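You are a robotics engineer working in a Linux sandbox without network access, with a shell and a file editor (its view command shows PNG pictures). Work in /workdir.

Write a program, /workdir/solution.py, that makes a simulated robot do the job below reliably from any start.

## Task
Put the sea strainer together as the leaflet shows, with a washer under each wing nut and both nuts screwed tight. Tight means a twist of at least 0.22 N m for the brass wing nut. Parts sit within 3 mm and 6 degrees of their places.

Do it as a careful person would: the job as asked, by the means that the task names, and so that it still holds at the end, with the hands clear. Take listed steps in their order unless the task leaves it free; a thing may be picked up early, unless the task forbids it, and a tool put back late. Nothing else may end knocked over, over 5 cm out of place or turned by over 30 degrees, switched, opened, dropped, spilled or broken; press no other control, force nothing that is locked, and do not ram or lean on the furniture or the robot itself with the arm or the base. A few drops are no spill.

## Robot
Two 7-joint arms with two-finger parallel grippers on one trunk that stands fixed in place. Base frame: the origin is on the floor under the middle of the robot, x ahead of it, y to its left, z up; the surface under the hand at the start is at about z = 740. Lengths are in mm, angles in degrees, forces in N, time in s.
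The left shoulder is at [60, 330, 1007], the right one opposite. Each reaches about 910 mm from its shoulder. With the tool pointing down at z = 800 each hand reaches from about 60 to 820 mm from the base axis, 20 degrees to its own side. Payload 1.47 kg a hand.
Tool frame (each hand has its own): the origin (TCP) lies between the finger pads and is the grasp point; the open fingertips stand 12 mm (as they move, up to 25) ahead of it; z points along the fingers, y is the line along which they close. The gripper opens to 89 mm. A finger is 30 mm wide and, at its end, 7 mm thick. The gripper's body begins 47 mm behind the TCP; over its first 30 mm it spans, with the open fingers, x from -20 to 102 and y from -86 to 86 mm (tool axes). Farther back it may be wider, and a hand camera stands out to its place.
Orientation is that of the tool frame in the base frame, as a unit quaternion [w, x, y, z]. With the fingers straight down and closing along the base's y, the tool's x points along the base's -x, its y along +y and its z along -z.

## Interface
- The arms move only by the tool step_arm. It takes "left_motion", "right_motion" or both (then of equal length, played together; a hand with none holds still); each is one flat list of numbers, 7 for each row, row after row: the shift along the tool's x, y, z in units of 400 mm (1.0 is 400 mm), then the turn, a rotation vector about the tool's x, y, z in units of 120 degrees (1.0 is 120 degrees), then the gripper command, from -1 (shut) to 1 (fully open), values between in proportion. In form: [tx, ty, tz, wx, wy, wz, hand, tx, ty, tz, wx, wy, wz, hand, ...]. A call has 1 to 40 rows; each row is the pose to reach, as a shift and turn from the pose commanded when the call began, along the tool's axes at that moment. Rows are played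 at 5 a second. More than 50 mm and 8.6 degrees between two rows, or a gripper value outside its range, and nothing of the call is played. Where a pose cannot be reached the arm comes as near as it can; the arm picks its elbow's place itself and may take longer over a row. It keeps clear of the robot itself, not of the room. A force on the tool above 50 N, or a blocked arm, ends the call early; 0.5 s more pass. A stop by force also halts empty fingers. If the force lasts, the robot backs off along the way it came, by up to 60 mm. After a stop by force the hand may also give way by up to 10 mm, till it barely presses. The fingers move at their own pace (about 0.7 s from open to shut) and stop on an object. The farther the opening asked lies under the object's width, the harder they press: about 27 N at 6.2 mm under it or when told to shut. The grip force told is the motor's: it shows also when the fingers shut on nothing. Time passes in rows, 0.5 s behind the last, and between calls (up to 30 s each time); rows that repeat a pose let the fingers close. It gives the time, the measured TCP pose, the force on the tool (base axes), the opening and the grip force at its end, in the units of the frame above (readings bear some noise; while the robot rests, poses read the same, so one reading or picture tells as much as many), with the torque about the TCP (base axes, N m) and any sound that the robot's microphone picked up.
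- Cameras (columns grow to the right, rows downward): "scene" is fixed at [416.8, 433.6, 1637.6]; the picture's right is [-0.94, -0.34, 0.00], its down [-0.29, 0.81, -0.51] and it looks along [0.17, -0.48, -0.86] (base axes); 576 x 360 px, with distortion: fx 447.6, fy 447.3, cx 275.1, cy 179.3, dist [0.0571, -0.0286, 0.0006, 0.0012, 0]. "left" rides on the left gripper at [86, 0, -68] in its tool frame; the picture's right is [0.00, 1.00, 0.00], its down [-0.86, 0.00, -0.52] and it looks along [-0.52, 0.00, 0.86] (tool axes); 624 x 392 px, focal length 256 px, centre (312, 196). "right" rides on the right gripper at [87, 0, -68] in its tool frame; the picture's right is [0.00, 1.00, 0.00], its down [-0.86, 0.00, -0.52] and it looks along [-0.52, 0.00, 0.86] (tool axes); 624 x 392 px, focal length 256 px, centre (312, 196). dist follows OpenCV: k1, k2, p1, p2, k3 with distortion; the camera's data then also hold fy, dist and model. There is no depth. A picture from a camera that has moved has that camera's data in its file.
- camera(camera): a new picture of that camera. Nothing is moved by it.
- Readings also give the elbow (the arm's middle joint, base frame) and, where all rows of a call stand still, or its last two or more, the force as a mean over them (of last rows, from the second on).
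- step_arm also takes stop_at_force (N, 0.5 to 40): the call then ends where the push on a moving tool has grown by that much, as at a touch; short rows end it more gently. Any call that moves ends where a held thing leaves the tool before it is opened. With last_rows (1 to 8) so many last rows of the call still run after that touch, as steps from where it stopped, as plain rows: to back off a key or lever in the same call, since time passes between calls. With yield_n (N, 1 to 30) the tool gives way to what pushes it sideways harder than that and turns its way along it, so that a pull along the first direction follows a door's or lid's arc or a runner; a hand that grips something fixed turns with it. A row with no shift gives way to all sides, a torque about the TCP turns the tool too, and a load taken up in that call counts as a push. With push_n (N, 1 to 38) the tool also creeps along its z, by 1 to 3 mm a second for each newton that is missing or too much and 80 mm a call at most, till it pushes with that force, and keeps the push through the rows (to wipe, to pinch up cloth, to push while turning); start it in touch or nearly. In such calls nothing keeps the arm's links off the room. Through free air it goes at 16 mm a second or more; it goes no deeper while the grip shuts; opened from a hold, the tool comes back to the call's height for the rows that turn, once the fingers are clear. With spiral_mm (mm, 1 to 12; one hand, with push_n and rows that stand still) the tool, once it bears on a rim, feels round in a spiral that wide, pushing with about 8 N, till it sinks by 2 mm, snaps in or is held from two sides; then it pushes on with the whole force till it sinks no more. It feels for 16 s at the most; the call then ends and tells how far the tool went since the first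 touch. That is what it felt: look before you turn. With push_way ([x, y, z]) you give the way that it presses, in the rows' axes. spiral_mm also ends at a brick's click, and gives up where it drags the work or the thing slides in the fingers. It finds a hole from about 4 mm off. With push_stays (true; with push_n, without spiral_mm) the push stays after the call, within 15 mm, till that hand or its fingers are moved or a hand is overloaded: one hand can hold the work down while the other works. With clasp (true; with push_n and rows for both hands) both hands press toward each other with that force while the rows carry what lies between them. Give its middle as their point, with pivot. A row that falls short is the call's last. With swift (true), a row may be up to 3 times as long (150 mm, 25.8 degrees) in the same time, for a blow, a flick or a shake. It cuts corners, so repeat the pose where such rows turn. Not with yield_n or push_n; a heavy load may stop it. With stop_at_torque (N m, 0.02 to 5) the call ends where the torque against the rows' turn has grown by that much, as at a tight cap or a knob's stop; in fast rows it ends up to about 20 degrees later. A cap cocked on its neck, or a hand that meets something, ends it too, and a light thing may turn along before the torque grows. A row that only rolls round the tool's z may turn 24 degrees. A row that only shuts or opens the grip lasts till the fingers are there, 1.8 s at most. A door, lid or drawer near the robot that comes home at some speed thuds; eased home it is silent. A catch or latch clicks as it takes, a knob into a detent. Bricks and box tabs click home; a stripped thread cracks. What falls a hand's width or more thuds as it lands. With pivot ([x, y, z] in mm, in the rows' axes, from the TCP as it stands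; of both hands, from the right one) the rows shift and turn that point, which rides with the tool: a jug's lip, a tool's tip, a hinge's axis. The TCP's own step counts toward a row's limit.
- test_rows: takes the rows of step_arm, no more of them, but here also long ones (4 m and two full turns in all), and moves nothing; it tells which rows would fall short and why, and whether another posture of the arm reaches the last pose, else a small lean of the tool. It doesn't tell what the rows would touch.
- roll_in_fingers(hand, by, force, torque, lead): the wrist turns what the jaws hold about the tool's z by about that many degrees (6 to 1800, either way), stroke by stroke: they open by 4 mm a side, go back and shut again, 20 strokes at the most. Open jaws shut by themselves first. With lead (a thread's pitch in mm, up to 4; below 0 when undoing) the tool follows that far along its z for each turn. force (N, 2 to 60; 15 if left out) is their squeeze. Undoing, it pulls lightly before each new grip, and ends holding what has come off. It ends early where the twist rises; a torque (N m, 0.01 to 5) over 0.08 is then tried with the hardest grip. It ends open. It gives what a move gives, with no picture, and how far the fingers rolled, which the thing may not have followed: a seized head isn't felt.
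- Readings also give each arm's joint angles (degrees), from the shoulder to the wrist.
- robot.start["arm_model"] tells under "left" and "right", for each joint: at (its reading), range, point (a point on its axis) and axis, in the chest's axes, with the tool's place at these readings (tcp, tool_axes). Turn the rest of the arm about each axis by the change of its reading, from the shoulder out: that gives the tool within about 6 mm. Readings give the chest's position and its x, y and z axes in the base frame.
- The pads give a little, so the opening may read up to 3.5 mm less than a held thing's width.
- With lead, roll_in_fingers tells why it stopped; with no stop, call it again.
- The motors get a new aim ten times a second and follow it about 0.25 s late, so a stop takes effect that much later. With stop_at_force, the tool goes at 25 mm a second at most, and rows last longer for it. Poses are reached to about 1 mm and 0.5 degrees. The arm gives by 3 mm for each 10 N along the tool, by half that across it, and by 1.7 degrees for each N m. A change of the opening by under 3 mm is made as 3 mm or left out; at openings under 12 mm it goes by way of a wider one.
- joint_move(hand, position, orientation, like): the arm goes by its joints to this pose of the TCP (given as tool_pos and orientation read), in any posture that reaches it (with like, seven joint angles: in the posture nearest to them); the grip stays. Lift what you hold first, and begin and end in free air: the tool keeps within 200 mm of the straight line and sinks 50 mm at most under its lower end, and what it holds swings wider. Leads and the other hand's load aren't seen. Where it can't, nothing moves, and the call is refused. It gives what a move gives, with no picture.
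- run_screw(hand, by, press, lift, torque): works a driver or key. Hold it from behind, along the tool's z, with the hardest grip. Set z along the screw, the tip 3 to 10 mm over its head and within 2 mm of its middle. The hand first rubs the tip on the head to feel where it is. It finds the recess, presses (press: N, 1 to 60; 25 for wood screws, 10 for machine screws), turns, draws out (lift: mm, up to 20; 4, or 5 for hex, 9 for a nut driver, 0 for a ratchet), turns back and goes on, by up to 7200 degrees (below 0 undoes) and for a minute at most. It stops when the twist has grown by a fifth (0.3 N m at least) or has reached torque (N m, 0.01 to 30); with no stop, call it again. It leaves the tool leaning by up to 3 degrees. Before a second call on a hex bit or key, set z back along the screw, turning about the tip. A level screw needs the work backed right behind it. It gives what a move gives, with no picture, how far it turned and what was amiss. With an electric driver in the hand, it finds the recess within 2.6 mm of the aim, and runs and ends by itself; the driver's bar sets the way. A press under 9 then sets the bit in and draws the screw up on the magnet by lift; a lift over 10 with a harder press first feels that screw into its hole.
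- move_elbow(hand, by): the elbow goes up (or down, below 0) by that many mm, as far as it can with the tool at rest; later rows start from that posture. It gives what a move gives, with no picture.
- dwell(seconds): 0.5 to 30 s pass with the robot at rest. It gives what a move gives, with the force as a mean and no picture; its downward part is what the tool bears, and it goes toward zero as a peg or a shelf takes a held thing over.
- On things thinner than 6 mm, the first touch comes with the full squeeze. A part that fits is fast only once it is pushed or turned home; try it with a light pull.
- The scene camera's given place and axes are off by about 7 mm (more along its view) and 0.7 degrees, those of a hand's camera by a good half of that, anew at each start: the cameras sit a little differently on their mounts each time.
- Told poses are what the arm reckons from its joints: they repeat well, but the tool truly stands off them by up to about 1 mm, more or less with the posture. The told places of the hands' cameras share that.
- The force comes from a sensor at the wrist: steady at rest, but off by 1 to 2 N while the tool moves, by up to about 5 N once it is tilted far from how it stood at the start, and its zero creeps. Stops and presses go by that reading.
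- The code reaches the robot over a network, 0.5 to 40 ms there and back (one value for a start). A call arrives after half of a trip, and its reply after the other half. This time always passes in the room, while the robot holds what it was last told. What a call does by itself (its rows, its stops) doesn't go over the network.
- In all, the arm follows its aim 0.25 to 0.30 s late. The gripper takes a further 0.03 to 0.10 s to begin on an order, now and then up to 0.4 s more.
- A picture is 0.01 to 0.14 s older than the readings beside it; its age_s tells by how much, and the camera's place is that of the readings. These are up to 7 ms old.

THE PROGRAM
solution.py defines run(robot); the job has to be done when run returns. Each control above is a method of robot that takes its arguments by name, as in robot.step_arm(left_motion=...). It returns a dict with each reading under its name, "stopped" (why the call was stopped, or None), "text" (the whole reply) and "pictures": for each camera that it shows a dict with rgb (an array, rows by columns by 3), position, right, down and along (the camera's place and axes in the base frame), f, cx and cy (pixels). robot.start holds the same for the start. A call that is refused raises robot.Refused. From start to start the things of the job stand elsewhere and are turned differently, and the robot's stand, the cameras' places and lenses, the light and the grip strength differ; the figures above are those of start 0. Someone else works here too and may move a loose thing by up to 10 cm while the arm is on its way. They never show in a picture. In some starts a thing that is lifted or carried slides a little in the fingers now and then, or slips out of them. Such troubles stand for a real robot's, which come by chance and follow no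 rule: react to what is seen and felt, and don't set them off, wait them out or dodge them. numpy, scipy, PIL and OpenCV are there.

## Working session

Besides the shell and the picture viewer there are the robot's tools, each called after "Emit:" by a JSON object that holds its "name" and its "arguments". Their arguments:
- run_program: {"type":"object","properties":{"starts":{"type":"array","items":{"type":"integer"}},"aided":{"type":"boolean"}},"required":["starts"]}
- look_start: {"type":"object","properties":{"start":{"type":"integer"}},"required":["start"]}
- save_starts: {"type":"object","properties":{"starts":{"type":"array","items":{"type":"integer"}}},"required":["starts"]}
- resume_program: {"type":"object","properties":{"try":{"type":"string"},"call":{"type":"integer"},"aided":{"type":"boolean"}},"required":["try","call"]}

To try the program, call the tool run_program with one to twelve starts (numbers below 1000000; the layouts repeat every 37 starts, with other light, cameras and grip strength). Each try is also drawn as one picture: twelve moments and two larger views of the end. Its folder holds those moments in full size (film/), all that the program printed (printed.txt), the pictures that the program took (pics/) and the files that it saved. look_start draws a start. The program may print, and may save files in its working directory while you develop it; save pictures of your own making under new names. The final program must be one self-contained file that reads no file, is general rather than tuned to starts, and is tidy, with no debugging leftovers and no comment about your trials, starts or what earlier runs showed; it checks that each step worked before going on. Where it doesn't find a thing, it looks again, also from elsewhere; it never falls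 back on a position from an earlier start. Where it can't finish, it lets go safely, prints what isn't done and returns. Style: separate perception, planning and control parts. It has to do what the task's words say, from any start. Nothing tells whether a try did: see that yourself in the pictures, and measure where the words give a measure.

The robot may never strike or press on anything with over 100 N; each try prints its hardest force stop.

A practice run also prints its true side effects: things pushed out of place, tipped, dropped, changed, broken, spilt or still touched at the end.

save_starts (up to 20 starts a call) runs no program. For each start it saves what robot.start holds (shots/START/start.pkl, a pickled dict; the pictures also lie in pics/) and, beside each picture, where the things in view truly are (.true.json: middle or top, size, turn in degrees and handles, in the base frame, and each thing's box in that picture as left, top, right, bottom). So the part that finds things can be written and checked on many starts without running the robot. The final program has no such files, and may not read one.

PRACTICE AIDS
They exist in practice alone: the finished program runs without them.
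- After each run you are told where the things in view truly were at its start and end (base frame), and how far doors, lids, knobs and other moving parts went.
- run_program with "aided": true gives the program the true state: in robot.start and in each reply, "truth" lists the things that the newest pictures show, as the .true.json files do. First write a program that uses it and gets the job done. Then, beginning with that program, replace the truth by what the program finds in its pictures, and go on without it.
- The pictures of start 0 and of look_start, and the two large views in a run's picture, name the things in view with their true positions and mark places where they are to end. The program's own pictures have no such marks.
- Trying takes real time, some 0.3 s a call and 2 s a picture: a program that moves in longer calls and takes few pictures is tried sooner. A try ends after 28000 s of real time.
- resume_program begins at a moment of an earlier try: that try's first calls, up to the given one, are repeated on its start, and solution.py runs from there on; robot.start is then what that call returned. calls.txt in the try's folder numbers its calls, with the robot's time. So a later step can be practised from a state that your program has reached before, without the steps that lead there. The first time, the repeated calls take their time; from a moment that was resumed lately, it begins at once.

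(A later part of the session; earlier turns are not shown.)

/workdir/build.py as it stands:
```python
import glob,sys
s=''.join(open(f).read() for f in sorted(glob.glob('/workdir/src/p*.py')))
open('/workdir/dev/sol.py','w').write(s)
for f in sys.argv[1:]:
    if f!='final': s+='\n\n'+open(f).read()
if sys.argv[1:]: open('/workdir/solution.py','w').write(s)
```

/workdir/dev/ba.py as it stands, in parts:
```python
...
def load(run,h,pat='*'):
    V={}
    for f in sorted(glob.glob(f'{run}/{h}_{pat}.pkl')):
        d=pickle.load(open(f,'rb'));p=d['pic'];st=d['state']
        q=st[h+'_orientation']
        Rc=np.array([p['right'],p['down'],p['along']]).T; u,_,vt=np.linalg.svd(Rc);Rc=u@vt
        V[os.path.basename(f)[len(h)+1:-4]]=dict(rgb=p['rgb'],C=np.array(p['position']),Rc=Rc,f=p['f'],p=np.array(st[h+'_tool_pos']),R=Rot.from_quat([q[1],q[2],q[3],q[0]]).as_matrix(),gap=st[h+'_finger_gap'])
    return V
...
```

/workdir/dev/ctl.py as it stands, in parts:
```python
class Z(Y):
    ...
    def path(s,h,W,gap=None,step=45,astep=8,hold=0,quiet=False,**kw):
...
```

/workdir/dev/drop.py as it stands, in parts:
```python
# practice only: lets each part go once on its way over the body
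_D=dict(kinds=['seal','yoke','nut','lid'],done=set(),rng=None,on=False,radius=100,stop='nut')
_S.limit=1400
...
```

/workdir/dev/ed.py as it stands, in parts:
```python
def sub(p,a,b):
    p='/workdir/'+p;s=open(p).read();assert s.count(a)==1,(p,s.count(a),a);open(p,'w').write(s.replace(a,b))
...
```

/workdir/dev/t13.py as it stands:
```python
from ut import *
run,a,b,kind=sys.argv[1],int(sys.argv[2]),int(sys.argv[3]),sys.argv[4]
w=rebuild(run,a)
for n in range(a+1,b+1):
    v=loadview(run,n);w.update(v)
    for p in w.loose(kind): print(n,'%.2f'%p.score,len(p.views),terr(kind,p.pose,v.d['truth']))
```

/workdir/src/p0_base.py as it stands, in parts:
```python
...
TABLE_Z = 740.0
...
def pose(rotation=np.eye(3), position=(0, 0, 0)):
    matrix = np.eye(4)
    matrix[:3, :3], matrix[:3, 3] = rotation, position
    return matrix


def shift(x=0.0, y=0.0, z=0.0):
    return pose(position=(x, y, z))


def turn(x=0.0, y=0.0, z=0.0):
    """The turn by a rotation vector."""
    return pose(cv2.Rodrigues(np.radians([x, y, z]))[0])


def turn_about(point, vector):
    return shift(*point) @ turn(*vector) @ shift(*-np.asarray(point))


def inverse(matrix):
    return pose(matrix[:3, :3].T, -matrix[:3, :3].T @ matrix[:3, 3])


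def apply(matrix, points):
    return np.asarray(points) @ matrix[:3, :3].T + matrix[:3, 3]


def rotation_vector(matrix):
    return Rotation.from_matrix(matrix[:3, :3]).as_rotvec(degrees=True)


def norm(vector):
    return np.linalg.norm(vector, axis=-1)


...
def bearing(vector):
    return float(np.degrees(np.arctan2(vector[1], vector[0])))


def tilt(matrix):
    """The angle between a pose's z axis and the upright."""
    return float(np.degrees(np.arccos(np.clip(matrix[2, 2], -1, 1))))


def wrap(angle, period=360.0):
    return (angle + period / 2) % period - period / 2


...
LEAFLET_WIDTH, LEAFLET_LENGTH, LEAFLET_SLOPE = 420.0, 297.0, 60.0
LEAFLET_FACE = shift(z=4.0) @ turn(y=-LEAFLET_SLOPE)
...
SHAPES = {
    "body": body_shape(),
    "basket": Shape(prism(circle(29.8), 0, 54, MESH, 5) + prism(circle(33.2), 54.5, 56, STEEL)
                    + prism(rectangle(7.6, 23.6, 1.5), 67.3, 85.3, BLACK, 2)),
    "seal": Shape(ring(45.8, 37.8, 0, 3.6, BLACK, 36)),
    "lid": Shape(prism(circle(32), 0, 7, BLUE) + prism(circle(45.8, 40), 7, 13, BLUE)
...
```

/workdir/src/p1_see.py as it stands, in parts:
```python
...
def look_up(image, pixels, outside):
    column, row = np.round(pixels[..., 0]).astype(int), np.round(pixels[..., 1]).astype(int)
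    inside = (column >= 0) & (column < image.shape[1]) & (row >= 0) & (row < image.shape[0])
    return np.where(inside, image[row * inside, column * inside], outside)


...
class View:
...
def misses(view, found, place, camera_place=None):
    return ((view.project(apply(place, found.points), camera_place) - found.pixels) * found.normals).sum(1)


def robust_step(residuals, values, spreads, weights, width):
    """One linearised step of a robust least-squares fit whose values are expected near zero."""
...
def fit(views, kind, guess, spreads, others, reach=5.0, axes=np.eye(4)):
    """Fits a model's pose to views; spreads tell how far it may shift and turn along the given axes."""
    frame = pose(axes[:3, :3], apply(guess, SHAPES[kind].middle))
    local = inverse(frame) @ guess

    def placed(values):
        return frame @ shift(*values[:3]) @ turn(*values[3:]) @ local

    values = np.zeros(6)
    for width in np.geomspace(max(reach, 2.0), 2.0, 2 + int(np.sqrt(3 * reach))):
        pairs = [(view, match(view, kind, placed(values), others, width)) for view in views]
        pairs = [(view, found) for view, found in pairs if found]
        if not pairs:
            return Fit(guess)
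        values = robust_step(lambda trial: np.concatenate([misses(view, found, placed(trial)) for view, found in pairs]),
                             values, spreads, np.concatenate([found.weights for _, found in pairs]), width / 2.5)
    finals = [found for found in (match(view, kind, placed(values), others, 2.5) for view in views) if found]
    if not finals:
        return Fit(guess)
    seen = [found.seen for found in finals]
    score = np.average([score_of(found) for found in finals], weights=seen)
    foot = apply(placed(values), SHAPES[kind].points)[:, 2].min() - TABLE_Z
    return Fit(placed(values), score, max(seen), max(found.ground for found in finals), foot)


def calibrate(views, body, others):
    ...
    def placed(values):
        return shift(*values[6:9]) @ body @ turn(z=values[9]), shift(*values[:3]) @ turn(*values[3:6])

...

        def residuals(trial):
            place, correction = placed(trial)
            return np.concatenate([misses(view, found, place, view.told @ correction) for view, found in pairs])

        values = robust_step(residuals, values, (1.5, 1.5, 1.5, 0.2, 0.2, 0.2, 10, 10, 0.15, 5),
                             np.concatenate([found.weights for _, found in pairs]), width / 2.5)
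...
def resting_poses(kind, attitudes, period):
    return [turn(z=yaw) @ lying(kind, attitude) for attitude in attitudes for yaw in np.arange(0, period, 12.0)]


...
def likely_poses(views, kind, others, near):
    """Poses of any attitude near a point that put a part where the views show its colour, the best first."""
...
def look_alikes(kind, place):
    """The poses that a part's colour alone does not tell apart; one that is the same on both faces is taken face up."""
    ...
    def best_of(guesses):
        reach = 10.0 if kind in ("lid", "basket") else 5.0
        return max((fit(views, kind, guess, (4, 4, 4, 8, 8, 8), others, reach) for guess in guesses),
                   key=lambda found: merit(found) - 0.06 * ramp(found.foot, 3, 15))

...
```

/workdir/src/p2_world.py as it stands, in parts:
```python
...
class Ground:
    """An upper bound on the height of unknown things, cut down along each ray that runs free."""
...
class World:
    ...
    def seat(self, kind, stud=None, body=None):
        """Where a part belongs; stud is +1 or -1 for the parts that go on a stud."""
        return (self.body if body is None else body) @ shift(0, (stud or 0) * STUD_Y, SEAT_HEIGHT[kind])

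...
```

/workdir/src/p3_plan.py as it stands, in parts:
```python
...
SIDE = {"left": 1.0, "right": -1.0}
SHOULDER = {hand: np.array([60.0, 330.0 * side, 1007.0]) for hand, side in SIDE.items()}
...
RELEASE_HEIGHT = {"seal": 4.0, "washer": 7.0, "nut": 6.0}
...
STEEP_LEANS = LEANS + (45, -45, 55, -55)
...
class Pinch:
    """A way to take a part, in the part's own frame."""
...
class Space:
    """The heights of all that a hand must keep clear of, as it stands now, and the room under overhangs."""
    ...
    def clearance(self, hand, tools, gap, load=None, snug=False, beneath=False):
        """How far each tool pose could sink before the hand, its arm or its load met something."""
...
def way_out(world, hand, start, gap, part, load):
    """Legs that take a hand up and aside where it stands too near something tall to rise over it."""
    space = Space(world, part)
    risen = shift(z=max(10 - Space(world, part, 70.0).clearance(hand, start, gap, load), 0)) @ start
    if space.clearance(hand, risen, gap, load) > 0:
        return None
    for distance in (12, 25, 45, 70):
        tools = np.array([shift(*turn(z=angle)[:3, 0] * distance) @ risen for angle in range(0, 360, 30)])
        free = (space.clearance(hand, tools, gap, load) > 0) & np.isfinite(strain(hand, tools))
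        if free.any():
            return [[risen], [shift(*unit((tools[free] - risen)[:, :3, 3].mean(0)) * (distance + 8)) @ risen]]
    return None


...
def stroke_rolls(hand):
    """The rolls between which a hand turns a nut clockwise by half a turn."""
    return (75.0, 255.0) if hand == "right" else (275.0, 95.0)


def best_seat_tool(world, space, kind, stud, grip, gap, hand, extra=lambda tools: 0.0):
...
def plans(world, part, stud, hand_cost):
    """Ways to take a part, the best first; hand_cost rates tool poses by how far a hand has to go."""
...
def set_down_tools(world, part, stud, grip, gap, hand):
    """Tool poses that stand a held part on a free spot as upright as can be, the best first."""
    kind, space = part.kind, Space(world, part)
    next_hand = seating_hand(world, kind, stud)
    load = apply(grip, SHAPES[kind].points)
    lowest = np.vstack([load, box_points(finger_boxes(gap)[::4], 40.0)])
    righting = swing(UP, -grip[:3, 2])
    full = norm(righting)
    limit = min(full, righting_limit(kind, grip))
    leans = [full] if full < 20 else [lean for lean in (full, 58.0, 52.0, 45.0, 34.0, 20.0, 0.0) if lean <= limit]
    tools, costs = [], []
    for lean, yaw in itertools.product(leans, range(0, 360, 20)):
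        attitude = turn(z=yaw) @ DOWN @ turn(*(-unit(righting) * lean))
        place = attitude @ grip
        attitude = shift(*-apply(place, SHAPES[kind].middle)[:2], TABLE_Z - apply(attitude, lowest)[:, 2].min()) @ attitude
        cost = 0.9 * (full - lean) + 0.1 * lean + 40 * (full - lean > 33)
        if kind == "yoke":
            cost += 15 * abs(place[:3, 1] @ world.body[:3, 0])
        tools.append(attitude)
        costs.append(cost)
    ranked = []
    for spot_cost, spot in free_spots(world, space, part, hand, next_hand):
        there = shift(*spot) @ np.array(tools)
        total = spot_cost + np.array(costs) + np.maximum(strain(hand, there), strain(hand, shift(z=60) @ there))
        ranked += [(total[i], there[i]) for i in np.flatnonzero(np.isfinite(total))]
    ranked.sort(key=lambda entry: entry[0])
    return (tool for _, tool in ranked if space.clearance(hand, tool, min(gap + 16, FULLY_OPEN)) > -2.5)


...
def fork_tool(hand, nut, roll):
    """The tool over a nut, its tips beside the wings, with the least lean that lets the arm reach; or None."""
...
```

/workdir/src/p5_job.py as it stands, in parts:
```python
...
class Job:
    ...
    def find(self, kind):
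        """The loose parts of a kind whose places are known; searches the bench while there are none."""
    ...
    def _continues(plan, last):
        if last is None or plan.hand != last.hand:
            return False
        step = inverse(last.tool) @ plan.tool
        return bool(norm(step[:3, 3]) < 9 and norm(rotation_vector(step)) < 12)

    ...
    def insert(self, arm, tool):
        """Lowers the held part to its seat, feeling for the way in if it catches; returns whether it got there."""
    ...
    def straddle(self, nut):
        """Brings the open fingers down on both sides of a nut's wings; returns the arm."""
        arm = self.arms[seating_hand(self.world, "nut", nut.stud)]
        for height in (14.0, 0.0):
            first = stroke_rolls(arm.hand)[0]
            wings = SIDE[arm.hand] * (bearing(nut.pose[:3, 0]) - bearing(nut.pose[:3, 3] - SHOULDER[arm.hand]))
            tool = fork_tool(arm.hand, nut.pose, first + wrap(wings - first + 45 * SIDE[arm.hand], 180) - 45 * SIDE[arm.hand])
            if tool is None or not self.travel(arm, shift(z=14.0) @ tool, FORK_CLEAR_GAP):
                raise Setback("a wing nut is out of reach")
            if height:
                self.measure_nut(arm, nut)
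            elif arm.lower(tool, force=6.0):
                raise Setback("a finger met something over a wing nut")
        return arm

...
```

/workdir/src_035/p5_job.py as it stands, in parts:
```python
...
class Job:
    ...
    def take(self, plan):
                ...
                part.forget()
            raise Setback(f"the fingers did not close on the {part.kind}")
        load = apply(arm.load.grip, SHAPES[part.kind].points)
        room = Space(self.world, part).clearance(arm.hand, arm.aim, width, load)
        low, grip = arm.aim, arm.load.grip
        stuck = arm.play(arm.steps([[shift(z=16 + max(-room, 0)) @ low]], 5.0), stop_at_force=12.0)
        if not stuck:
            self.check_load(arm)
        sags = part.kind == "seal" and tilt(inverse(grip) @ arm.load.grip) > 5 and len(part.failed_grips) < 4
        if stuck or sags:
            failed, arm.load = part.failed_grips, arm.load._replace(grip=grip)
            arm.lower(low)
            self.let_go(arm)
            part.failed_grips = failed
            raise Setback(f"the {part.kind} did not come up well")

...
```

View /workdir/v/m.png

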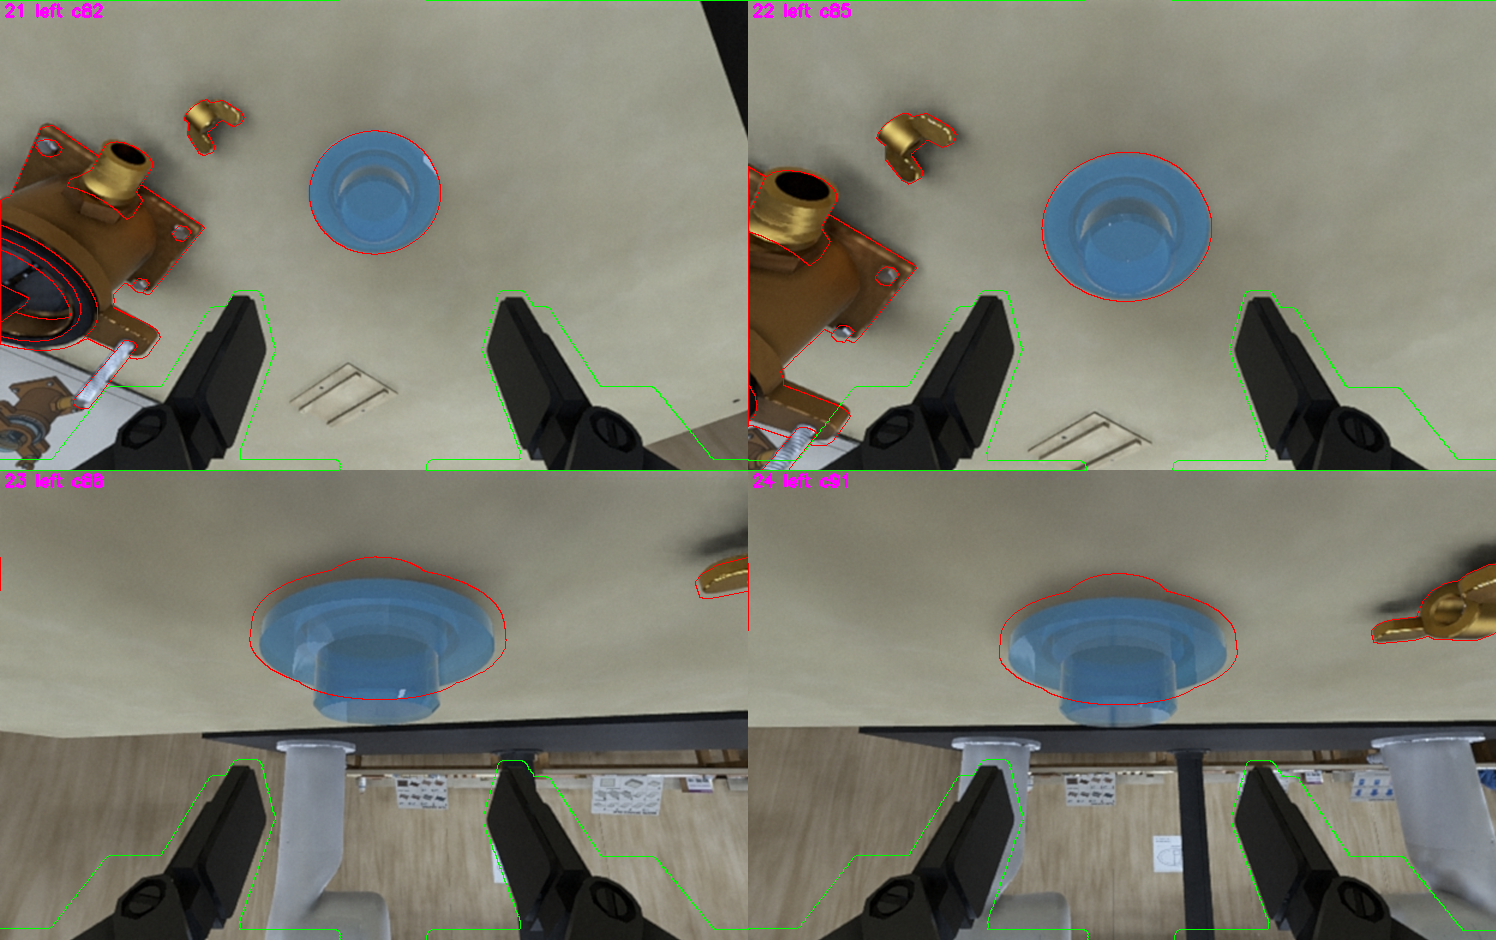

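```bash
cd /workdir; for f in src/p*.py; do awk -v f=$f 'length>120{print f":"NR": "$0}' $f; done
```

```text
src/p0_base.py:179:     wing = np.array([(7.2, 1.6), (15.7, 6.1), (18.3, 14.3), (19.1, 17.3), (18.1, 20.3), (14.1, 21.6), (11, 20.5), (7, 9.9)])
src/p1_see.py:264:         values = robust_step(lambda trial: np.concatenate([misses(view, found, placed(trial)) for view, found in pairs]),
src/p1_see.py:306:     points = [(inset, y, 0) for y in np.linspace(-185, 185, 8)] + [(x, y, 0) for x in (40, 90, 140) for y in (half, -half)]
src/p1_see.py:345:     "basket": resting_poses("basket", [turn()], 180) + resting_poses("basket", [turn(x=87), turn(x=87) @ turn(z=90)], 360),
src/p1_see.py:389:     evidence = cv2.warpAffine(evidence, np.array([[zoom, 0, -corner[0] * zoom], [0, zoom, -corner[1] * zoom]]), (97, 97))
src/p1_see.py:474:     rough = best_of([hunch] + [look_alikes(kind, guess)[0] for guess in likely_poses(views, kind, others, near)[:8]]).pose
src/p2_world.py:35:         self.leaflet = (behind > -3) & (behind < LEAFLET_LENGTH * np.cos(slope) + 12) & (abs(aside) < LEAFLET_WIDTH / 2 + 6)
src/p2_world.py:201:             joint = max((fit(views, kind, found.pose, LOOSE_SPREADS[kind], others, 3.0) for found in fits[:3]), key=merit)
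src/p3_plan.py:134:         unknown = np.where((world.ground.height > Ground.LOW) & (world.ground.height <= tallest), world.ground.height, 0)
src/p3_plan.py:170:                 heights = np.where(levels < look_up(self.ceilings, cells, 0.0), look_up(self.floors, cells, 0.0), heights)
src/p3_plan.py:250:         return [Pinch(point, z, depth, 0.3 * depth + 1, thickness, thickness + 18, False, STEEP_LEANS, depth, cost=18 - 2 * depth)
src/p3_plan.py:260:                           cost=10 + 0.3 * abs(far)) for far in (0, 10, -10, 16, -16, 22, -22) if abs(tilt(place) - 90) < 20]
src/p3_plan.py:271:         return ([Pinch(4 * z, turn(z=angle)[:3, 0], depth, 3.3, 70.0, 89.0, cost=abs(angle)) for angle in (0, 20, -20, 40, -40)]
src/p3_plan.py:349:     tools = np.array([turn_about(seat[:3, 3], -lean * way) @ seat @ turn(z=yaw) for lean, yaw in options]) @ inverse(grip)
src/p3_plan.py:410:     stages = [(tool, gap) for gap in np.arange(pinch.width, pinch.opening, 4.0)] + [(np.array(moves) @ tool, pinch.width)]
src/p3_plan.py:411:     return any(np.min(space.clearance(hand, tools, gap, snug=True, beneath=True)) < -max(risk, 2.5) for tools, gap in stages)
src/p3_plan.py:504:         attitude = shift(*-apply(place, SHAPES[kind].middle)[:2], TABLE_Z - apply(attitude, lowest)[:, 2].min()) @ attitude
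src/p4_ctl.py:138:             chunk = tools[:40 if norm(rotation_vector(inverse(self.aim) @ tools[:21][-1])) < 80 or len(tools) < 21 else 20]
src/p4_ctl.py:154:                 reached = np.argmin([norm(tool[:3, 3] - self.aim[:3, 3]) + norm(rotation_vector(inverse(tool) @ self.aim))
src/p5_job.py:183:             options = sorted((plan for part in self.find(kind) for plan in plans(self.world, part, stud, self.hand_cost)[:4]),
src/p5_job.py:187:             near = options and last and options[0].hand == last.hand and norm(options[0].part.middle - last.tool[:3, 3]) < 130
src/p5_job.py:285:         sags = to_seat and part.kind == "seal" and tilt(inverse(grip) @ arm.load.grip) > 5 and len(part.failed_grips) < 4
src/p5_job.py:359:             tool, _ = best_seat_tool(world, Space(world, part), part.kind, stud, arm.load.grip, arm.gap + 10, arm.hand, nearness)
src/p5_job.py:495:             tool = fork_tool(arm.hand, nut.pose, first + wrap(wings - first + 45 * SIDE[arm.hand], 180) - 45 * SIDE[arm.hand])
```

```bash
cd /workdir; cat > /tmp/e6.py <<'E'
import sys; sys.path.insert(0,'/workdir/dev')
from ed import *
P='src/p0_base.py'
sub(P,'''(18.1, 20.3), (14.1, 21.6), (11, 20.5), (7, 9.9)])''','''(18.1, 20.3), (14.1, 21.6), (11, 20.5),
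                     (7, 9.9)])''')
P='src/p1_see.py'
sub(P,'''        values = robust_step(lambda trial: np.concatenate([misses(view, found, placed(trial)) for view, found in pairs]),
                             values, spreads, np.concatenate([found.weights for _, found in pairs]), width / 2.5)
''','''        weights = np.concatenate([found.weights for _, found in pairs])
        values = robust_step(residuals, values, spreads, weights, width / 2.5)
''')
sub(P,'''    values = np.zeros(6)
    for width''','''    def residuals(trial):
        return np.concatenate([misses(view, found, placed(trial)) for view, found in pairs])

    values = np.zeros(6)
    for width''')
sub(P,'''    points = [(inset, y, 0) for y in np.linspace(-185, 185, 8)] + [(x, y, 0) for x in (40, 90, 140) for y in (half, -half)]
    return apply(LEAFLET_FACE, points)''','''    foot = [(inset, y, 0) for y in np.linspace(-185, 185, 8)]
    return apply(LEAFLET_FACE, foot + [(x, y, 0) for x in (40, 90, 140) for y in (half, -half)])''')
sub(P,'''resting_poses("basket", [turn()], 180) + resting_poses(''','''resting_poses("basket", [turn()], 180)
    + resting_poses(''')
sub(P,'''    evidence = cv2.warpAffine(evidence, np.array([[zoom, 0, -corner[0] * zoom], [0, zoom, -corner[1] * zoom]]), (97, 97))''',
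'''    evidence = cv2.warpAffine(evidence, zoom * np.array([[1, 0, -corner[0]], [0, 1, -corner[1]]]), (97, 97))''')
sub(P,'''    rough = best_of([hunch] + [look_alikes(kind, guess)[0] for guess in likely_poses(views, kind, others, near)[:8]]).pose
''','''    likely = likely_poses(views, kind, others, near)[:8]
    rough = best_of([hunch] + [look_alikes(kind, guess)[0] for guess in likely]).pose
''')
P='src/p2_world.py'
sub(P,'''        self.leaflet = (behind > -3) & (behind < LEAFLET_LENGTH * np.cos(slope) + 12) & (abs(aside) < LEAFLET_WIDTH / 2 + 6)
''','''        depth = LEAFLET_LENGTH * np.cos(slope)
        self.leaflet = (behind > -3) & (behind < depth + 12) & (abs(aside) < LEAFLET_WIDTH / 2 + 6)
''')
sub(P,''' for found in fits[:3]), key=merit)''',''' for found in fits[:3]),
                        key=merit)''')
P='src/p3_plan.py'
sub(P,'''        unknown = np.where((world.ground.height > Ground.LOW) & (world.ground.height <= tallest), world.ground.height, 0)
''','''        bounds = world.ground.height
        unknown = np.where((bounds > Ground.LOW) & (bounds <= tallest), bounds, 0)
''')
sub(P,'''                heights = np.where(levels < look_up(self.ceilings, cells, 0.0), look_up(self.floors, cells, 0.0), heights)
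''','''                covered = levels < look_up(self.ceilings, cells, 0.0)
                heights = np.where(covered, look_up(self.floors, cells, 0.0), heights)
''')
sub(P,'''        return [Pinch(point, z, depth, 0.3 * depth + 1, thickness, thickness + 18, False, STEEP_LEANS, depth, cost=18 - 2 * depth)
                for point in points if on_edge]''','''        return [Pinch(point, z, depth, 0.3 * depth + 1, thickness, thickness + 18, False, STEEP_LEANS, depth,
                      cost=18 - 2 * depth) for point in points if on_edge]''')
sub(P,'''                          cost=10 + 0.3 * abs(far)) for far in (0, 10, -10, 16, -16, 22, -22) if abs(tilt(place) - 90) < 20]''',
'''                          cost=10 + 0.3 * abs(far))
                    for far in (0, 10, -10, 16, -16, 22, -22) if abs(tilt(place) - 90) < 20]''')
sub(P,'''cost=abs(angle)) for angle in (0, 20, -20, 40, -40)]''','''cost=abs(angle))
                 for angle in (0, 20, -20, 40, -40)]''')
sub(P,''' for lean, yaw in options]) @ inverse(grip)
    tools = shift(z=RELEASE_HEIGHT.get(kind, 0.0)) @ tools
''',''' for lean, yaw in options])
    tools = shift(z=RELEASE_HEIGHT.get(kind, 0.0)) @ places @ inverse(grip)
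''')
sub(P,'''    tools = np.array([turn_about(seat[:3, 3], -lean * way)''','''    places = np.array([turn_about(seat[:3, 3], -lean * way)''')
sub(P,'''    stages = [(tool, gap) for gap in np.arange(pinch.width, pinch.opening, 4.0)] + [(np.array(moves) @ tool, pinch.width)]
    return any(np.min(space.clearance(hand, tools, gap, snug=True, beneath=True)) < -max(risk, 2.5) for tools, gap in stages)
''','''    closing = [(tool, gap) for gap in np.arange(pinch.width, pinch.opening, 4.0)]
    return any(np.min(space.clearance(hand, tools, gap, snug=True, beneath=True)) < -max(risk, 2.5)
               for tools, gap in closing + [(np.array(moves) @ tool, pinch.width)])
''')
sub(P,'''        attitude = shift(*-apply(place, SHAPES[kind].middle)[:2], TABLE_Z - apply(attitude, lowest)[:, 2].min()) @ attitude
''','''        height = TABLE_Z - apply(attitude, lowest)[:, 2].min()
''')
sub(P,'''        tools.append(attitude)
''','''        tools.append(shift(*-apply(place, SHAPES[kind].middle)[:2], height) @ attitude)
''')
P='src/p4_ctl.py'
sub(P,'''            chunk = tools[:40 if norm(rotation_vector(inverse(self.aim) @ tools[:21][-1])) < 80 or len(tools) < 21 else 20]
''','''            turns_far = len(tools) > 20 and norm(rotation_vector(inverse(self.aim) @ tools[20])) >= 80
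            chunk = tools[:20 if turns_far else 40]
''')
sub(P,'''                reached = np.argmin([norm(tool[:3, 3] - self.aim[:3, 3]) + norm(rotation_vector(inverse(tool) @ self.aim))
                                     for tool in chunk])
''','''                steps = inverse(self.aim) @ np.array(chunk)
                reached = np.argmin([norm(step[:3, 3]) + norm(rotation_vector(step)) for step in steps])
''')
P='src/p5_job.py'
sub(P,'''            options = sorted((plan for part in self.find(kind) for plan in plans(self.world, part, stud, self.hand_cost)[:4]),
                             key=lambda plan: plan.cost - 25 * self._continues(plan, last))
''','''            options = [plan for part in self.find(kind) for plan in plans(self.world, part, stud, self.hand_cost)[:4]]
            options.sort(key=lambda plan: plan.cost - 25 * self._continues(plan, last))
''')
sub(P,'''            near = options and last and options[0].hand == last.hand and norm(options[0].part.middle - last.tool[:3, 3]) < 130
''','''            near = (options and last and options[0].hand == last.hand
                    and norm(options[0].part.middle - last.tool[:3, 3]) < 130)
''')
sub(P,'''        sags = to_seat and part.kind == "seal" and tilt(inverse(grip) @ arm.load.grip) > 5 and len(part.failed_grips) < 4
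        if stuck or sags:''','''        sags = part.kind == "seal" and tilt(inverse(grip) @ arm.load.grip) > 5
        if stuck or (sags and to_seat and len(part.failed_grips) < 4):''')
sub(P,'''            tool, _ = best_seat_tool(world, Space(world, part), part.kind, stud, arm.load.grip, arm.gap + 10, arm.hand, nearness)
''','''            space = Space(world, part)
            tool, _ = best_seat_tool(world, space, part.kind, stud, arm.load.grip, arm.gap + 10, arm.hand, nearness)
''')
sub(P,'''            first = stroke_rolls(arm.hand)[0]
            wings = SIDE[arm.hand] * (bearing(nut.pose[:3, 0]) - bearing(nut.pose[:3, 3] - SHOULDER[arm.hand]))
            tool = fork_tool(arm.hand, nut.pose, first + wrap(wings - first + 45 * SIDE[arm.hand], 180) - 45 * SIDE[arm.hand])
''','''            wanted = stroke_rolls(arm.hand)[0] - 45 * SIDE[arm.hand]
            wings = SIDE[arm.hand] * (bearing(nut.pose[:3, 0]) - bearing(nut.pose[:3, 3] - SHOULDER[arm.hand]))
            tool = fork_tool(arm.hand, nut.pose, wanted + wrap(wings - wanted, 180))
''')
E
python /tmp/e6.py; python build.py;  for f in src/p*.py; do awk -v f=$f 'length>120{print f":"NR": "$0}' $f; done; cd dev; python t13.py 040_start191 19 22 lid; python t11.py 037_start150:21:seal 040_start191:19:lid 040_start191:19:nut; cat hook.py | head -60
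```

```text
20 0.97 1 [409.1 140.6 757.9] tl1 | err[ 0.1  1.6 -0.1] tl0
21 0.94 2 [409.4 140.  758.2] tl1 | err[0.4 1.  0.2] tl0
22 0.91 3 [409.  140.1 758.2] tl1 | err[0.  1.1 0.2] tl0
037_start150:21:seal [568.   16.7 783.8] tilt 79 4 1.1s
   left [-21.9  44.9 107.8] ln0 w4 o18 d2 c194 False entry 0
   right [-21.9  44.9 107.8] ln0 w4 o18 d2 c194 False entry 0
   left [-21.9  44.9 107.8] ln0 w4 o18 d2 c195 False entry 0
   right [-21.9  44.9 107.8] ln0 w4 o18 d2 c198 False entry 0
040_start191:19:lid [409.4 139.6 757.8] tilt 1 17 0.1s
   left [-160.5  128.1   39.9] ln1 w50 o70 d8 c0 True entry 0
   left [-160.5  128.1   39.9] ln1 w50 o70 d8 c0 True entry 0
   left [-160.5  128.1   39.9] ln1 w50 o70 d8 c0 True entry 0
   left [-160.5  128.1   39.9] ln1 w50 o70 d8 c0 True entry 0
   left [-160.5  128.1   39.9] ln1 w50 o70 d8 c0 True entry 0
040_start191:19:nut [448.8  35.6 749.1] tilt 89 162 0.2s
   right [-120.7   29.8   29.2] ln25 w39 o48 d7 c126 False entry 0
   left [-120.7   29.8   29.2] ln25 w39 o48 d7 c130 False entry 0
   left [-120.8   28.5   28.3] ln16 w39 o48 d7 c131 False entry 0
   right [-120.8   28.5   28.3] ln16 w39 o48 d7 c131 False entry 0
   left [-120.8   29.5   27.3] ln8 w39 o48 d7 c135 False entry 0
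# ---- development hook (not part of the final program) ----
import pickle as _pk, time as _time, traceback as _tb, os as _os, copy as _copy
np.set_printoptions(precision=1, suppress=True, linewidth=200)
_KIND={'strainer basket':'basket','lid seal':'seal','clear lid':'lid','lid yoke':'yoke','steel washer':'washer','brass wing nut':'nut'}
class _S: limit=1000; n=0; calls=0; truth=[]; job=None; t0=_time.time(); views=[]
_J=open('joints.txt','w')
_L=open('log.txt','w')
_print=print
def print(*a): _print(*a,file=_L,flush=True)
def _p(*a): print(f'[{_S.calls}]',*a)
def _f(T): return f"{T[:3,3]} hd{float(heading_of(T)):.0f} ln{float(lean_of(T)):.0f}"
def _terr(kind,P):
    T=[t for t in _S.truth if _KIND.get(t['name'])==kind]
    m=apply(P,SHAPES[kind].middle);s=f'{m} tl{tilt(P):.0f}'
    if not T: return s
    t=min(T,key=lambda t:norm(m-t['centre']))
    yaw=bearing(P[:3,0])+(90 if kind in('yoke','basket') else 0)
    return s+f" | err{m-t['centre']} tl{t['tilt']}"+(f" dyaw{wrap(yaw-t['yaw'],180):.1f}" if kind in('yoke','basket','nut') else '')
class _Robot:
    def __init__(s,r): s._r=r; s.start=r.start; s.Refused=r.Refused
    def __getattr__(s,name):
        f=getattr(s._r,name)
        def g(**k):
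            if _S.calls>_S.limit: raise RuntimeError('dev limit')
            r=f(**k);_S.calls+=1
            if name=='camera': _S.truth=r.get('truth') or []
            else:
                x=[l for l in r['text'].split('\n') if l.startswith(('heard','the right tool went','the left tool went')) or 'fall short' in l]
                if r.get('stopped') and 'asked' not in r['stopped']: x.append('STOP '+r['stopped'])
                for h in HANDS:
                    if h+'_motion' in k and name=='step_arm': _J.write(repr((_S.calls,h,r[h+'_tool_pos'],r[h+'_orientation'],r[h+'_joint angles'],r[h+'_elbow']))+'\n');_J.flush()
                if x: _p('   ',' / '.join(x)[:260])
            return r
        return g
def _wrap(cls,name,after=None,before=None):
    f=getattr(cls,name)
    def g(s,*a,**k):
        if before: before(s,*a,**k)
        r=f(s,*a,**k)
        if after: after(r,s,*a,**k)
        return r
    setattr(cls,name,g)
def _flush():
    for v,d in _S.views:
        d['models']=_S.job.world.models() if _S.job else []; d['corr']=v.camera.correction; d['cal']=v.camera.calibrated; d['tint']=v.camera.table_colour
        _pk.dump(d,open(f"w{v.n:03d}.pkl",'wb'))
    _S.views=[]
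_view=Arm.view
def _v(s,picture=None):
    _flush()
    pic=picture or s.robot.camera(camera=s.hand)['pictures'][s.hand]
    v=_view(s,pic);v.n=_S.n;_S.n+=1
    _S.views.append((v,dict(pic=pic,hand=s.hand,tool=s.tool,gap=s.gap,truth=_S.truth,before=_S.job.world.models() if _S.job else [],load=s.load and (s.load.part.kind,s.load.grip),call=_S.calls)));return v
Arm.view=_v
def _snap(job,tag):
    _flush();_p('==',tag,'clock',max(a.readings['clock'] for a in job.arms.values()),'real %.0f'%(_time.time()-_S.t0),'cpu %.0f'%_time.process_time())
def _surv(r,s):
    w=s.world;_p('body',w.body[:3,3],'%.2f'%bearing(w.body[:3,0]),[(c.correction[:3,3],rotation_vector(c.correction).round(2).tolist()) for c in w.cameras.values()])
    _S.truth=list({(t['name'],tuple(t.get('centre',[0]))):t for t in s.arms['left'].robot.start.get('truth',[])}.values())
    for p in w.parts: _p('  ',p.kind,'MISSING' if p.pose is None else '%.2f '%p.score+_terr(p.kind,p.pose))
```

```bash
cd /workdir; sed "s/kinds=\['seal','yoke','nut','lid'\]/kinds=['basket','washer','yoke','nut']/" dev/drop.py > dev/drop_b.py; python build.py dev/hook.py dev/drop_b.py
```

```text
(no output)
```

Emit:
{"name": "run_program", "arguments": {"starts": [200,201,202,203,204,205,206,207], "aided": true}}

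```text
start 200: the program ran to its end; ended at 524 s after 394 calls; force stops 0; side effects: none; picture: runs/041_start200/film.png
truly, at the start (base frame, mm): strainer basket middle [465.0, 290.0, 783.0], turned -31.0 degrees; lid seal middle [621.0, 365.0, 750.0], turned -89.0 degrees; clear lid middle [466.0, 153.0, 758.0], turned -54.0 degrees; lid yoke middle [700.0, -190.0, 749.0], turned -93.0 degrees; steel washer middle [585.0, -92.0, 749.0], turned -90.0 degrees; steel washer middle [585.0, -148.0, 749.0], turned -90.0 degrees; brass wing nut middle [557.0, -38.0, 749.0], turned -158.0 degrees; brass wing nut middle [732.0, -47.0, 749.0], turned -164.0 degrees
truly, at the end (base frame, mm): lid seal middle [570.0, 60.0, 822.0], turned -118.0 degrees; clear lid middle [570.0, 60.0, 835.0], turned -55.0 degrees; lid yoke middle [571.0, 60.0, 835.0], turned -90.0 degrees; steel washer middle [570.0, 128.0, 840.0], turned -1.0 degrees; steel washer middle [570.0, -8.0, 840.0], turned -67.0 degrees; brass wing nut middle [570.0, 128.0, 859.0], turned 49.0 degrees; brass wing nut middle [460.0, 105.0, 749.0], turned -4.0 degrees

start 201: the program ran to its end; ended at 806 s after 585 calls; force stops 0; side effects: none; picture: runs/041_start201/film.png
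truly, at the start (base frame, mm): strainer basket middle [447.0, -176.0, 783.0], turned -114.0 degrees; lid seal middle [501.0, 264.0, 742.0], turned -114.0 degrees; clear lid middle [476.0, 59.0, 758.0], turned 18.0 degrees; lid yoke middle [667.0, -310.0, 747.0], turned -97.0 degrees; steel washer middle [585.0, -192.0, 749.0], turned -90.0 degrees; steel washer middle [585.0, -248.0, 749.0], turned -90.0 degrees; brass wing nut middle [521.0, -359.0, 749.0], turned -45.0 degrees; brass wing nut middle [474.0, -287.0, 749.0], turned 66.0 degrees
truly, at the end (base frame, mm): clear lid middle [570.0, -40.0, 835.0], turned 19.0 degrees; lid yoke middle [571.0, -40.0, 835.0], turned -90.0 degrees; steel washer middle [570.0, 27.0, 840.0], turned 111.0 degrees; steel washer middle [512.0, -71.0, 741.0], turned -119.0 degrees; brass wing nut middle [521.0, -359.0, 749.0], turned -45.0 degrees; brass wing nut middle [474.0, -287.0, 749.0], turned 66.0 degrees

start 202: the program ran to its end; ended at 494 s after 364 calls; force stops 0; side effects: none; picture: runs/041_start202/film.png
truly, at the start (base frame, mm): strainer basket middle [436.0, -116.0, 783.0], turned 155.0 degrees; lid seal middle [596.0, 346.0, 747.0], turned -112.0 degrees; clear lid middle [644.0, 132.0, 758.0], turned -49.0 degrees; lid yoke middle [705.0, -105.0, 746.0], turned -57.0 degrees; steel washer middle [589.0, -141.0, 749.0], turned -91.0 degrees; steel washer middle [585.0, -198.0, 749.0], turned -90.0 degrees; brass wing nut middle [386.0, -16.0, 749.0], turned -41.0 degrees; brass wing nut middle [672.0, 27.0, 749.0], turned 176.0 degrees
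truly, at the end (base frame, mm): lid seal middle [571.0, 11.0, 822.0], turned -140.0 degrees; clear lid middle [570.0, 11.0, 835.0], turned -62.0 degrees; lid yoke middle [570.0, 10.0, 835.0], turned -90.0 degrees; steel washer middle [570.0, 78.0, 840.0], turned 23.0 degrees; steel washer middle [569.0, -58.0, 840.0], turned -27.0 degrees; brass wing nut middle [383.0, 234.0, 749.0], turned 176.0 degrees; brass wing nut middle [570.0, 78.0, 859.0], turned -130.0 degrees

start 203: the program ran to its end; ended at 526 s after 393 calls; force stops 0; side effects: none; picture: runs/041_start203/film.png
truly, at the start (base frame, mm): strainer basket middle [470.0, -9.0, 783.0], turned 103.0 degrees; lid seal middle [754.0, 178.0, 742.0], turned -74.0 degrees; clear lid middle [707.0, -115.0, 758.0], turned -109.0 degrees; lid yoke middle [718.0, -335.0, 746.0], turned -77.0 degrees; steel washer middle [585.0, -242.0, 749.0], turned -90.0 degrees; steel washer middle [585.0, -298.0, 749.0], turned -90.0 degrees; brass wing nut middle [687.0, 7.0, 749.0], turned 49.0 degrees; brass wing nut middle [469.0, -181.0, 749.0], turned -124.0 degrees
truly, at the end (base frame, mm): strainer basket middle [570.0, -90.0, 797.0], turned -90.0 degrees; lid seal middle [570.0, -90.0, 822.0], turned -105.0 degrees; clear lid middle [570.0, -90.0, 835.0], turned -108.0 degrees; lid yoke middle [570.0, -91.0, 835.0], turned -90.0 degrees; steel washer middle [571.0, -22.0, 840.0], turned -3.0 degrees; steel washer middle [570.0, -158.0, 840.0], turned -69.0 degrees; brass wing nut middle [570.0, -22.0, 859.0], turned 108.0 degrees; brass wing nut middle [525.0, -260.0, 748.0], turned 39.0 degrees

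start 204: the program ran to its end; ended at 470 s after 335 calls; force stops 0; side effects: none; picture: runs/041_start204/film.png
truly, at the start (base frame, mm): strainer basket middle [527.0, 167.0, 783.0], turned -105.0 degrees; lid seal middle [568.0, 329.0, 747.0], turned -90.0 degrees; clear lid middle [708.0, 122.0, 758.0], turned -62.0 degrees; lid yoke middle [717.0, -203.0, 746.0], turned -81.0 degrees; steel washer middle [585.0, -142.0, 749.0], turned -90.0 degrees; steel washer middle [585.0, -198.0, 749.0], turned -90.0 degrees; brass wing nut middle [548.0, -275.0, 749.0], turned -95.0 degrees; brass wing nut middle [421.0, 81.0, 749.0], turned -79.0 degrees
truly, at the end (base frame, mm): lid seal middle [570.0, 10.0, 822.0], turned -120.0 degrees; clear lid middle [571.0, 9.0, 835.0], turned -78.0 degrees; lid yoke middle [571.0, 10.0, 835.0], turned -90.0 degrees; steel washer middle [570.0, 78.0, 840.0], turned 1.0 degrees; steel washer middle [570.0, -58.0, 840.0], turned -109.0 degrees; brass wing nut middle [488.0, 20.0, 748.0], turned -51.0 degrees; brass wing nut middle [570.0, 78.0, 859.0], turned 124.0 degrees

start 205: the program ran to its end; ended at 327 s after 222 calls; force stops 0; side effects: strainer basket on the floor; picture: runs/041_start205/film.png
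truly, at the start (base frame, mm): strainer basket middle [492.0, 45.0, 783.0], turned 105.0 degrees; lid seal middle [567.0, 308.0, 742.0], turned -54.0 degrees; clear lid middle [680.0, 145.0, 758.0], turned -135.0 degrees; lid yoke middle [717.0, -242.0, 751.0], turned -97.0 degrees; steel washer middle [631.0, -144.0, 749.0], turned -92.0 degrees; steel washer middle [642.0, -200.0, 749.0], turned -89.0 degrees; brass wing nut middle [547.0, -32.0, 749.0], turned 95.0 degrees; brass wing nut middle [523.0, -176.0, 749.0], turned -95.0 degrees
truly, at the end (base frame, mm): lid seal middle [567.0, 308.0, 742.0], turned -54.0 degrees; clear lid middle [680.0, 145.0, 758.0], turned -135.0 degrees; lid yoke middle [717.0, -242.0, 751.0], turned -97.0 degrees; steel washer middle [631.0, -144.0, 749.0], turned -92.0 degrees; steel washer middle [642.0, -200.0, 749.0], turned -89.0 degrees; brass wing nut middle [547.0, -32.0, 749.0], turned 95.0 degrees; brass wing nut middle [523.0, -176.0, 749.0], turned -95.0 degrees

start 206: the program ran to its end; ended at 439 s after 294 calls; force stops 0; side effects: none; picture: runs/041_start206/film.png
truly, at the start (base frame, mm): strainer basket middle [768.0, 85.0, 783.0], turned -48.0 degrees; lid seal middle [630.0, 160.0, 747.0], turned -106.0 degrees; clear lid middle [522.0, -30.0, 758.0], turned 77.0 degrees; lid yoke middle [757.0, -259.0, 749.0], turned -90.0 degrees; steel washer middle [685.0, -242.0, 749.0], turned -90.0 degrees; steel washer middle [685.0, -298.0, 749.0], turned -90.0 degrees; brass wing nut middle [645.0, -183.0, 749.0], turned -6.0 degrees; brass wing nut middle [527.0, -202.0, 749.0], turned -171.0 degrees
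truly, at the end (base frame, mm): lid seal middle [630.0, 160.0, 747.0], turned -106.0 degrees; clear lid middle [522.0, -30.0, 758.0], turned 77.0 degrees; lid yoke middle [757.0, -259.0, 749.0], turned -90.0 degrees; steel washer middle [685.0, -242.0, 749.0], turned -90.0 degrees; steel washer middle [685.0, -298.0, 749.0], turned -90.0 degrees; brass wing nut middle [527.0, -202.0, 749.0], turned -171.0 degrees

start 207: the program ran to its end; ended at 490 s after 355 calls; force stops 0; side effects: none; picture: runs/041_start207/film.png
truly, at the start (base frame, mm): strainer basket middle [775.0, 56.0, 783.0], turned -55.0 degrees; lid seal middle [652.0, 234.0, 742.0], turned -67.0 degrees; clear lid middle [454.0, 6.0, 758.0], turned 155.0 degrees; lid yoke middle [717.0, -192.0, 751.0], turned -91.0 degrees; steel washer middle [637.0, -92.0, 749.0], turned -78.0 degrees; steel washer middle [635.0, -148.0, 749.0], turned -90.0 degrees; brass wing nut middle [512.0, -159.0, 749.0], turned -161.0 degrees; brass wing nut middle [564.0, -230.0, 749.0], turned 83.0 degrees
truly, at the end (base frame, mm): lid seal middle [621.0, 60.0, 822.0], turned -82.0 degrees; clear lid middle [621.0, 60.0, 835.0], turned 168.0 degrees; lid yoke middle [620.0, 61.0, 835.0], turned -90.0 degrees; steel washer middle [620.0, -8.0, 840.0], turned 161.0 degrees; steel washer middle [620.0, 128.0, 840.0], turned -1.0 degrees; brass wing nut middle [512.0, -159.0, 749.0], turned -161.0 degrees; brass wing nut middle [620.0, 128.0, 859.0], turned -131.0 degrees
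```

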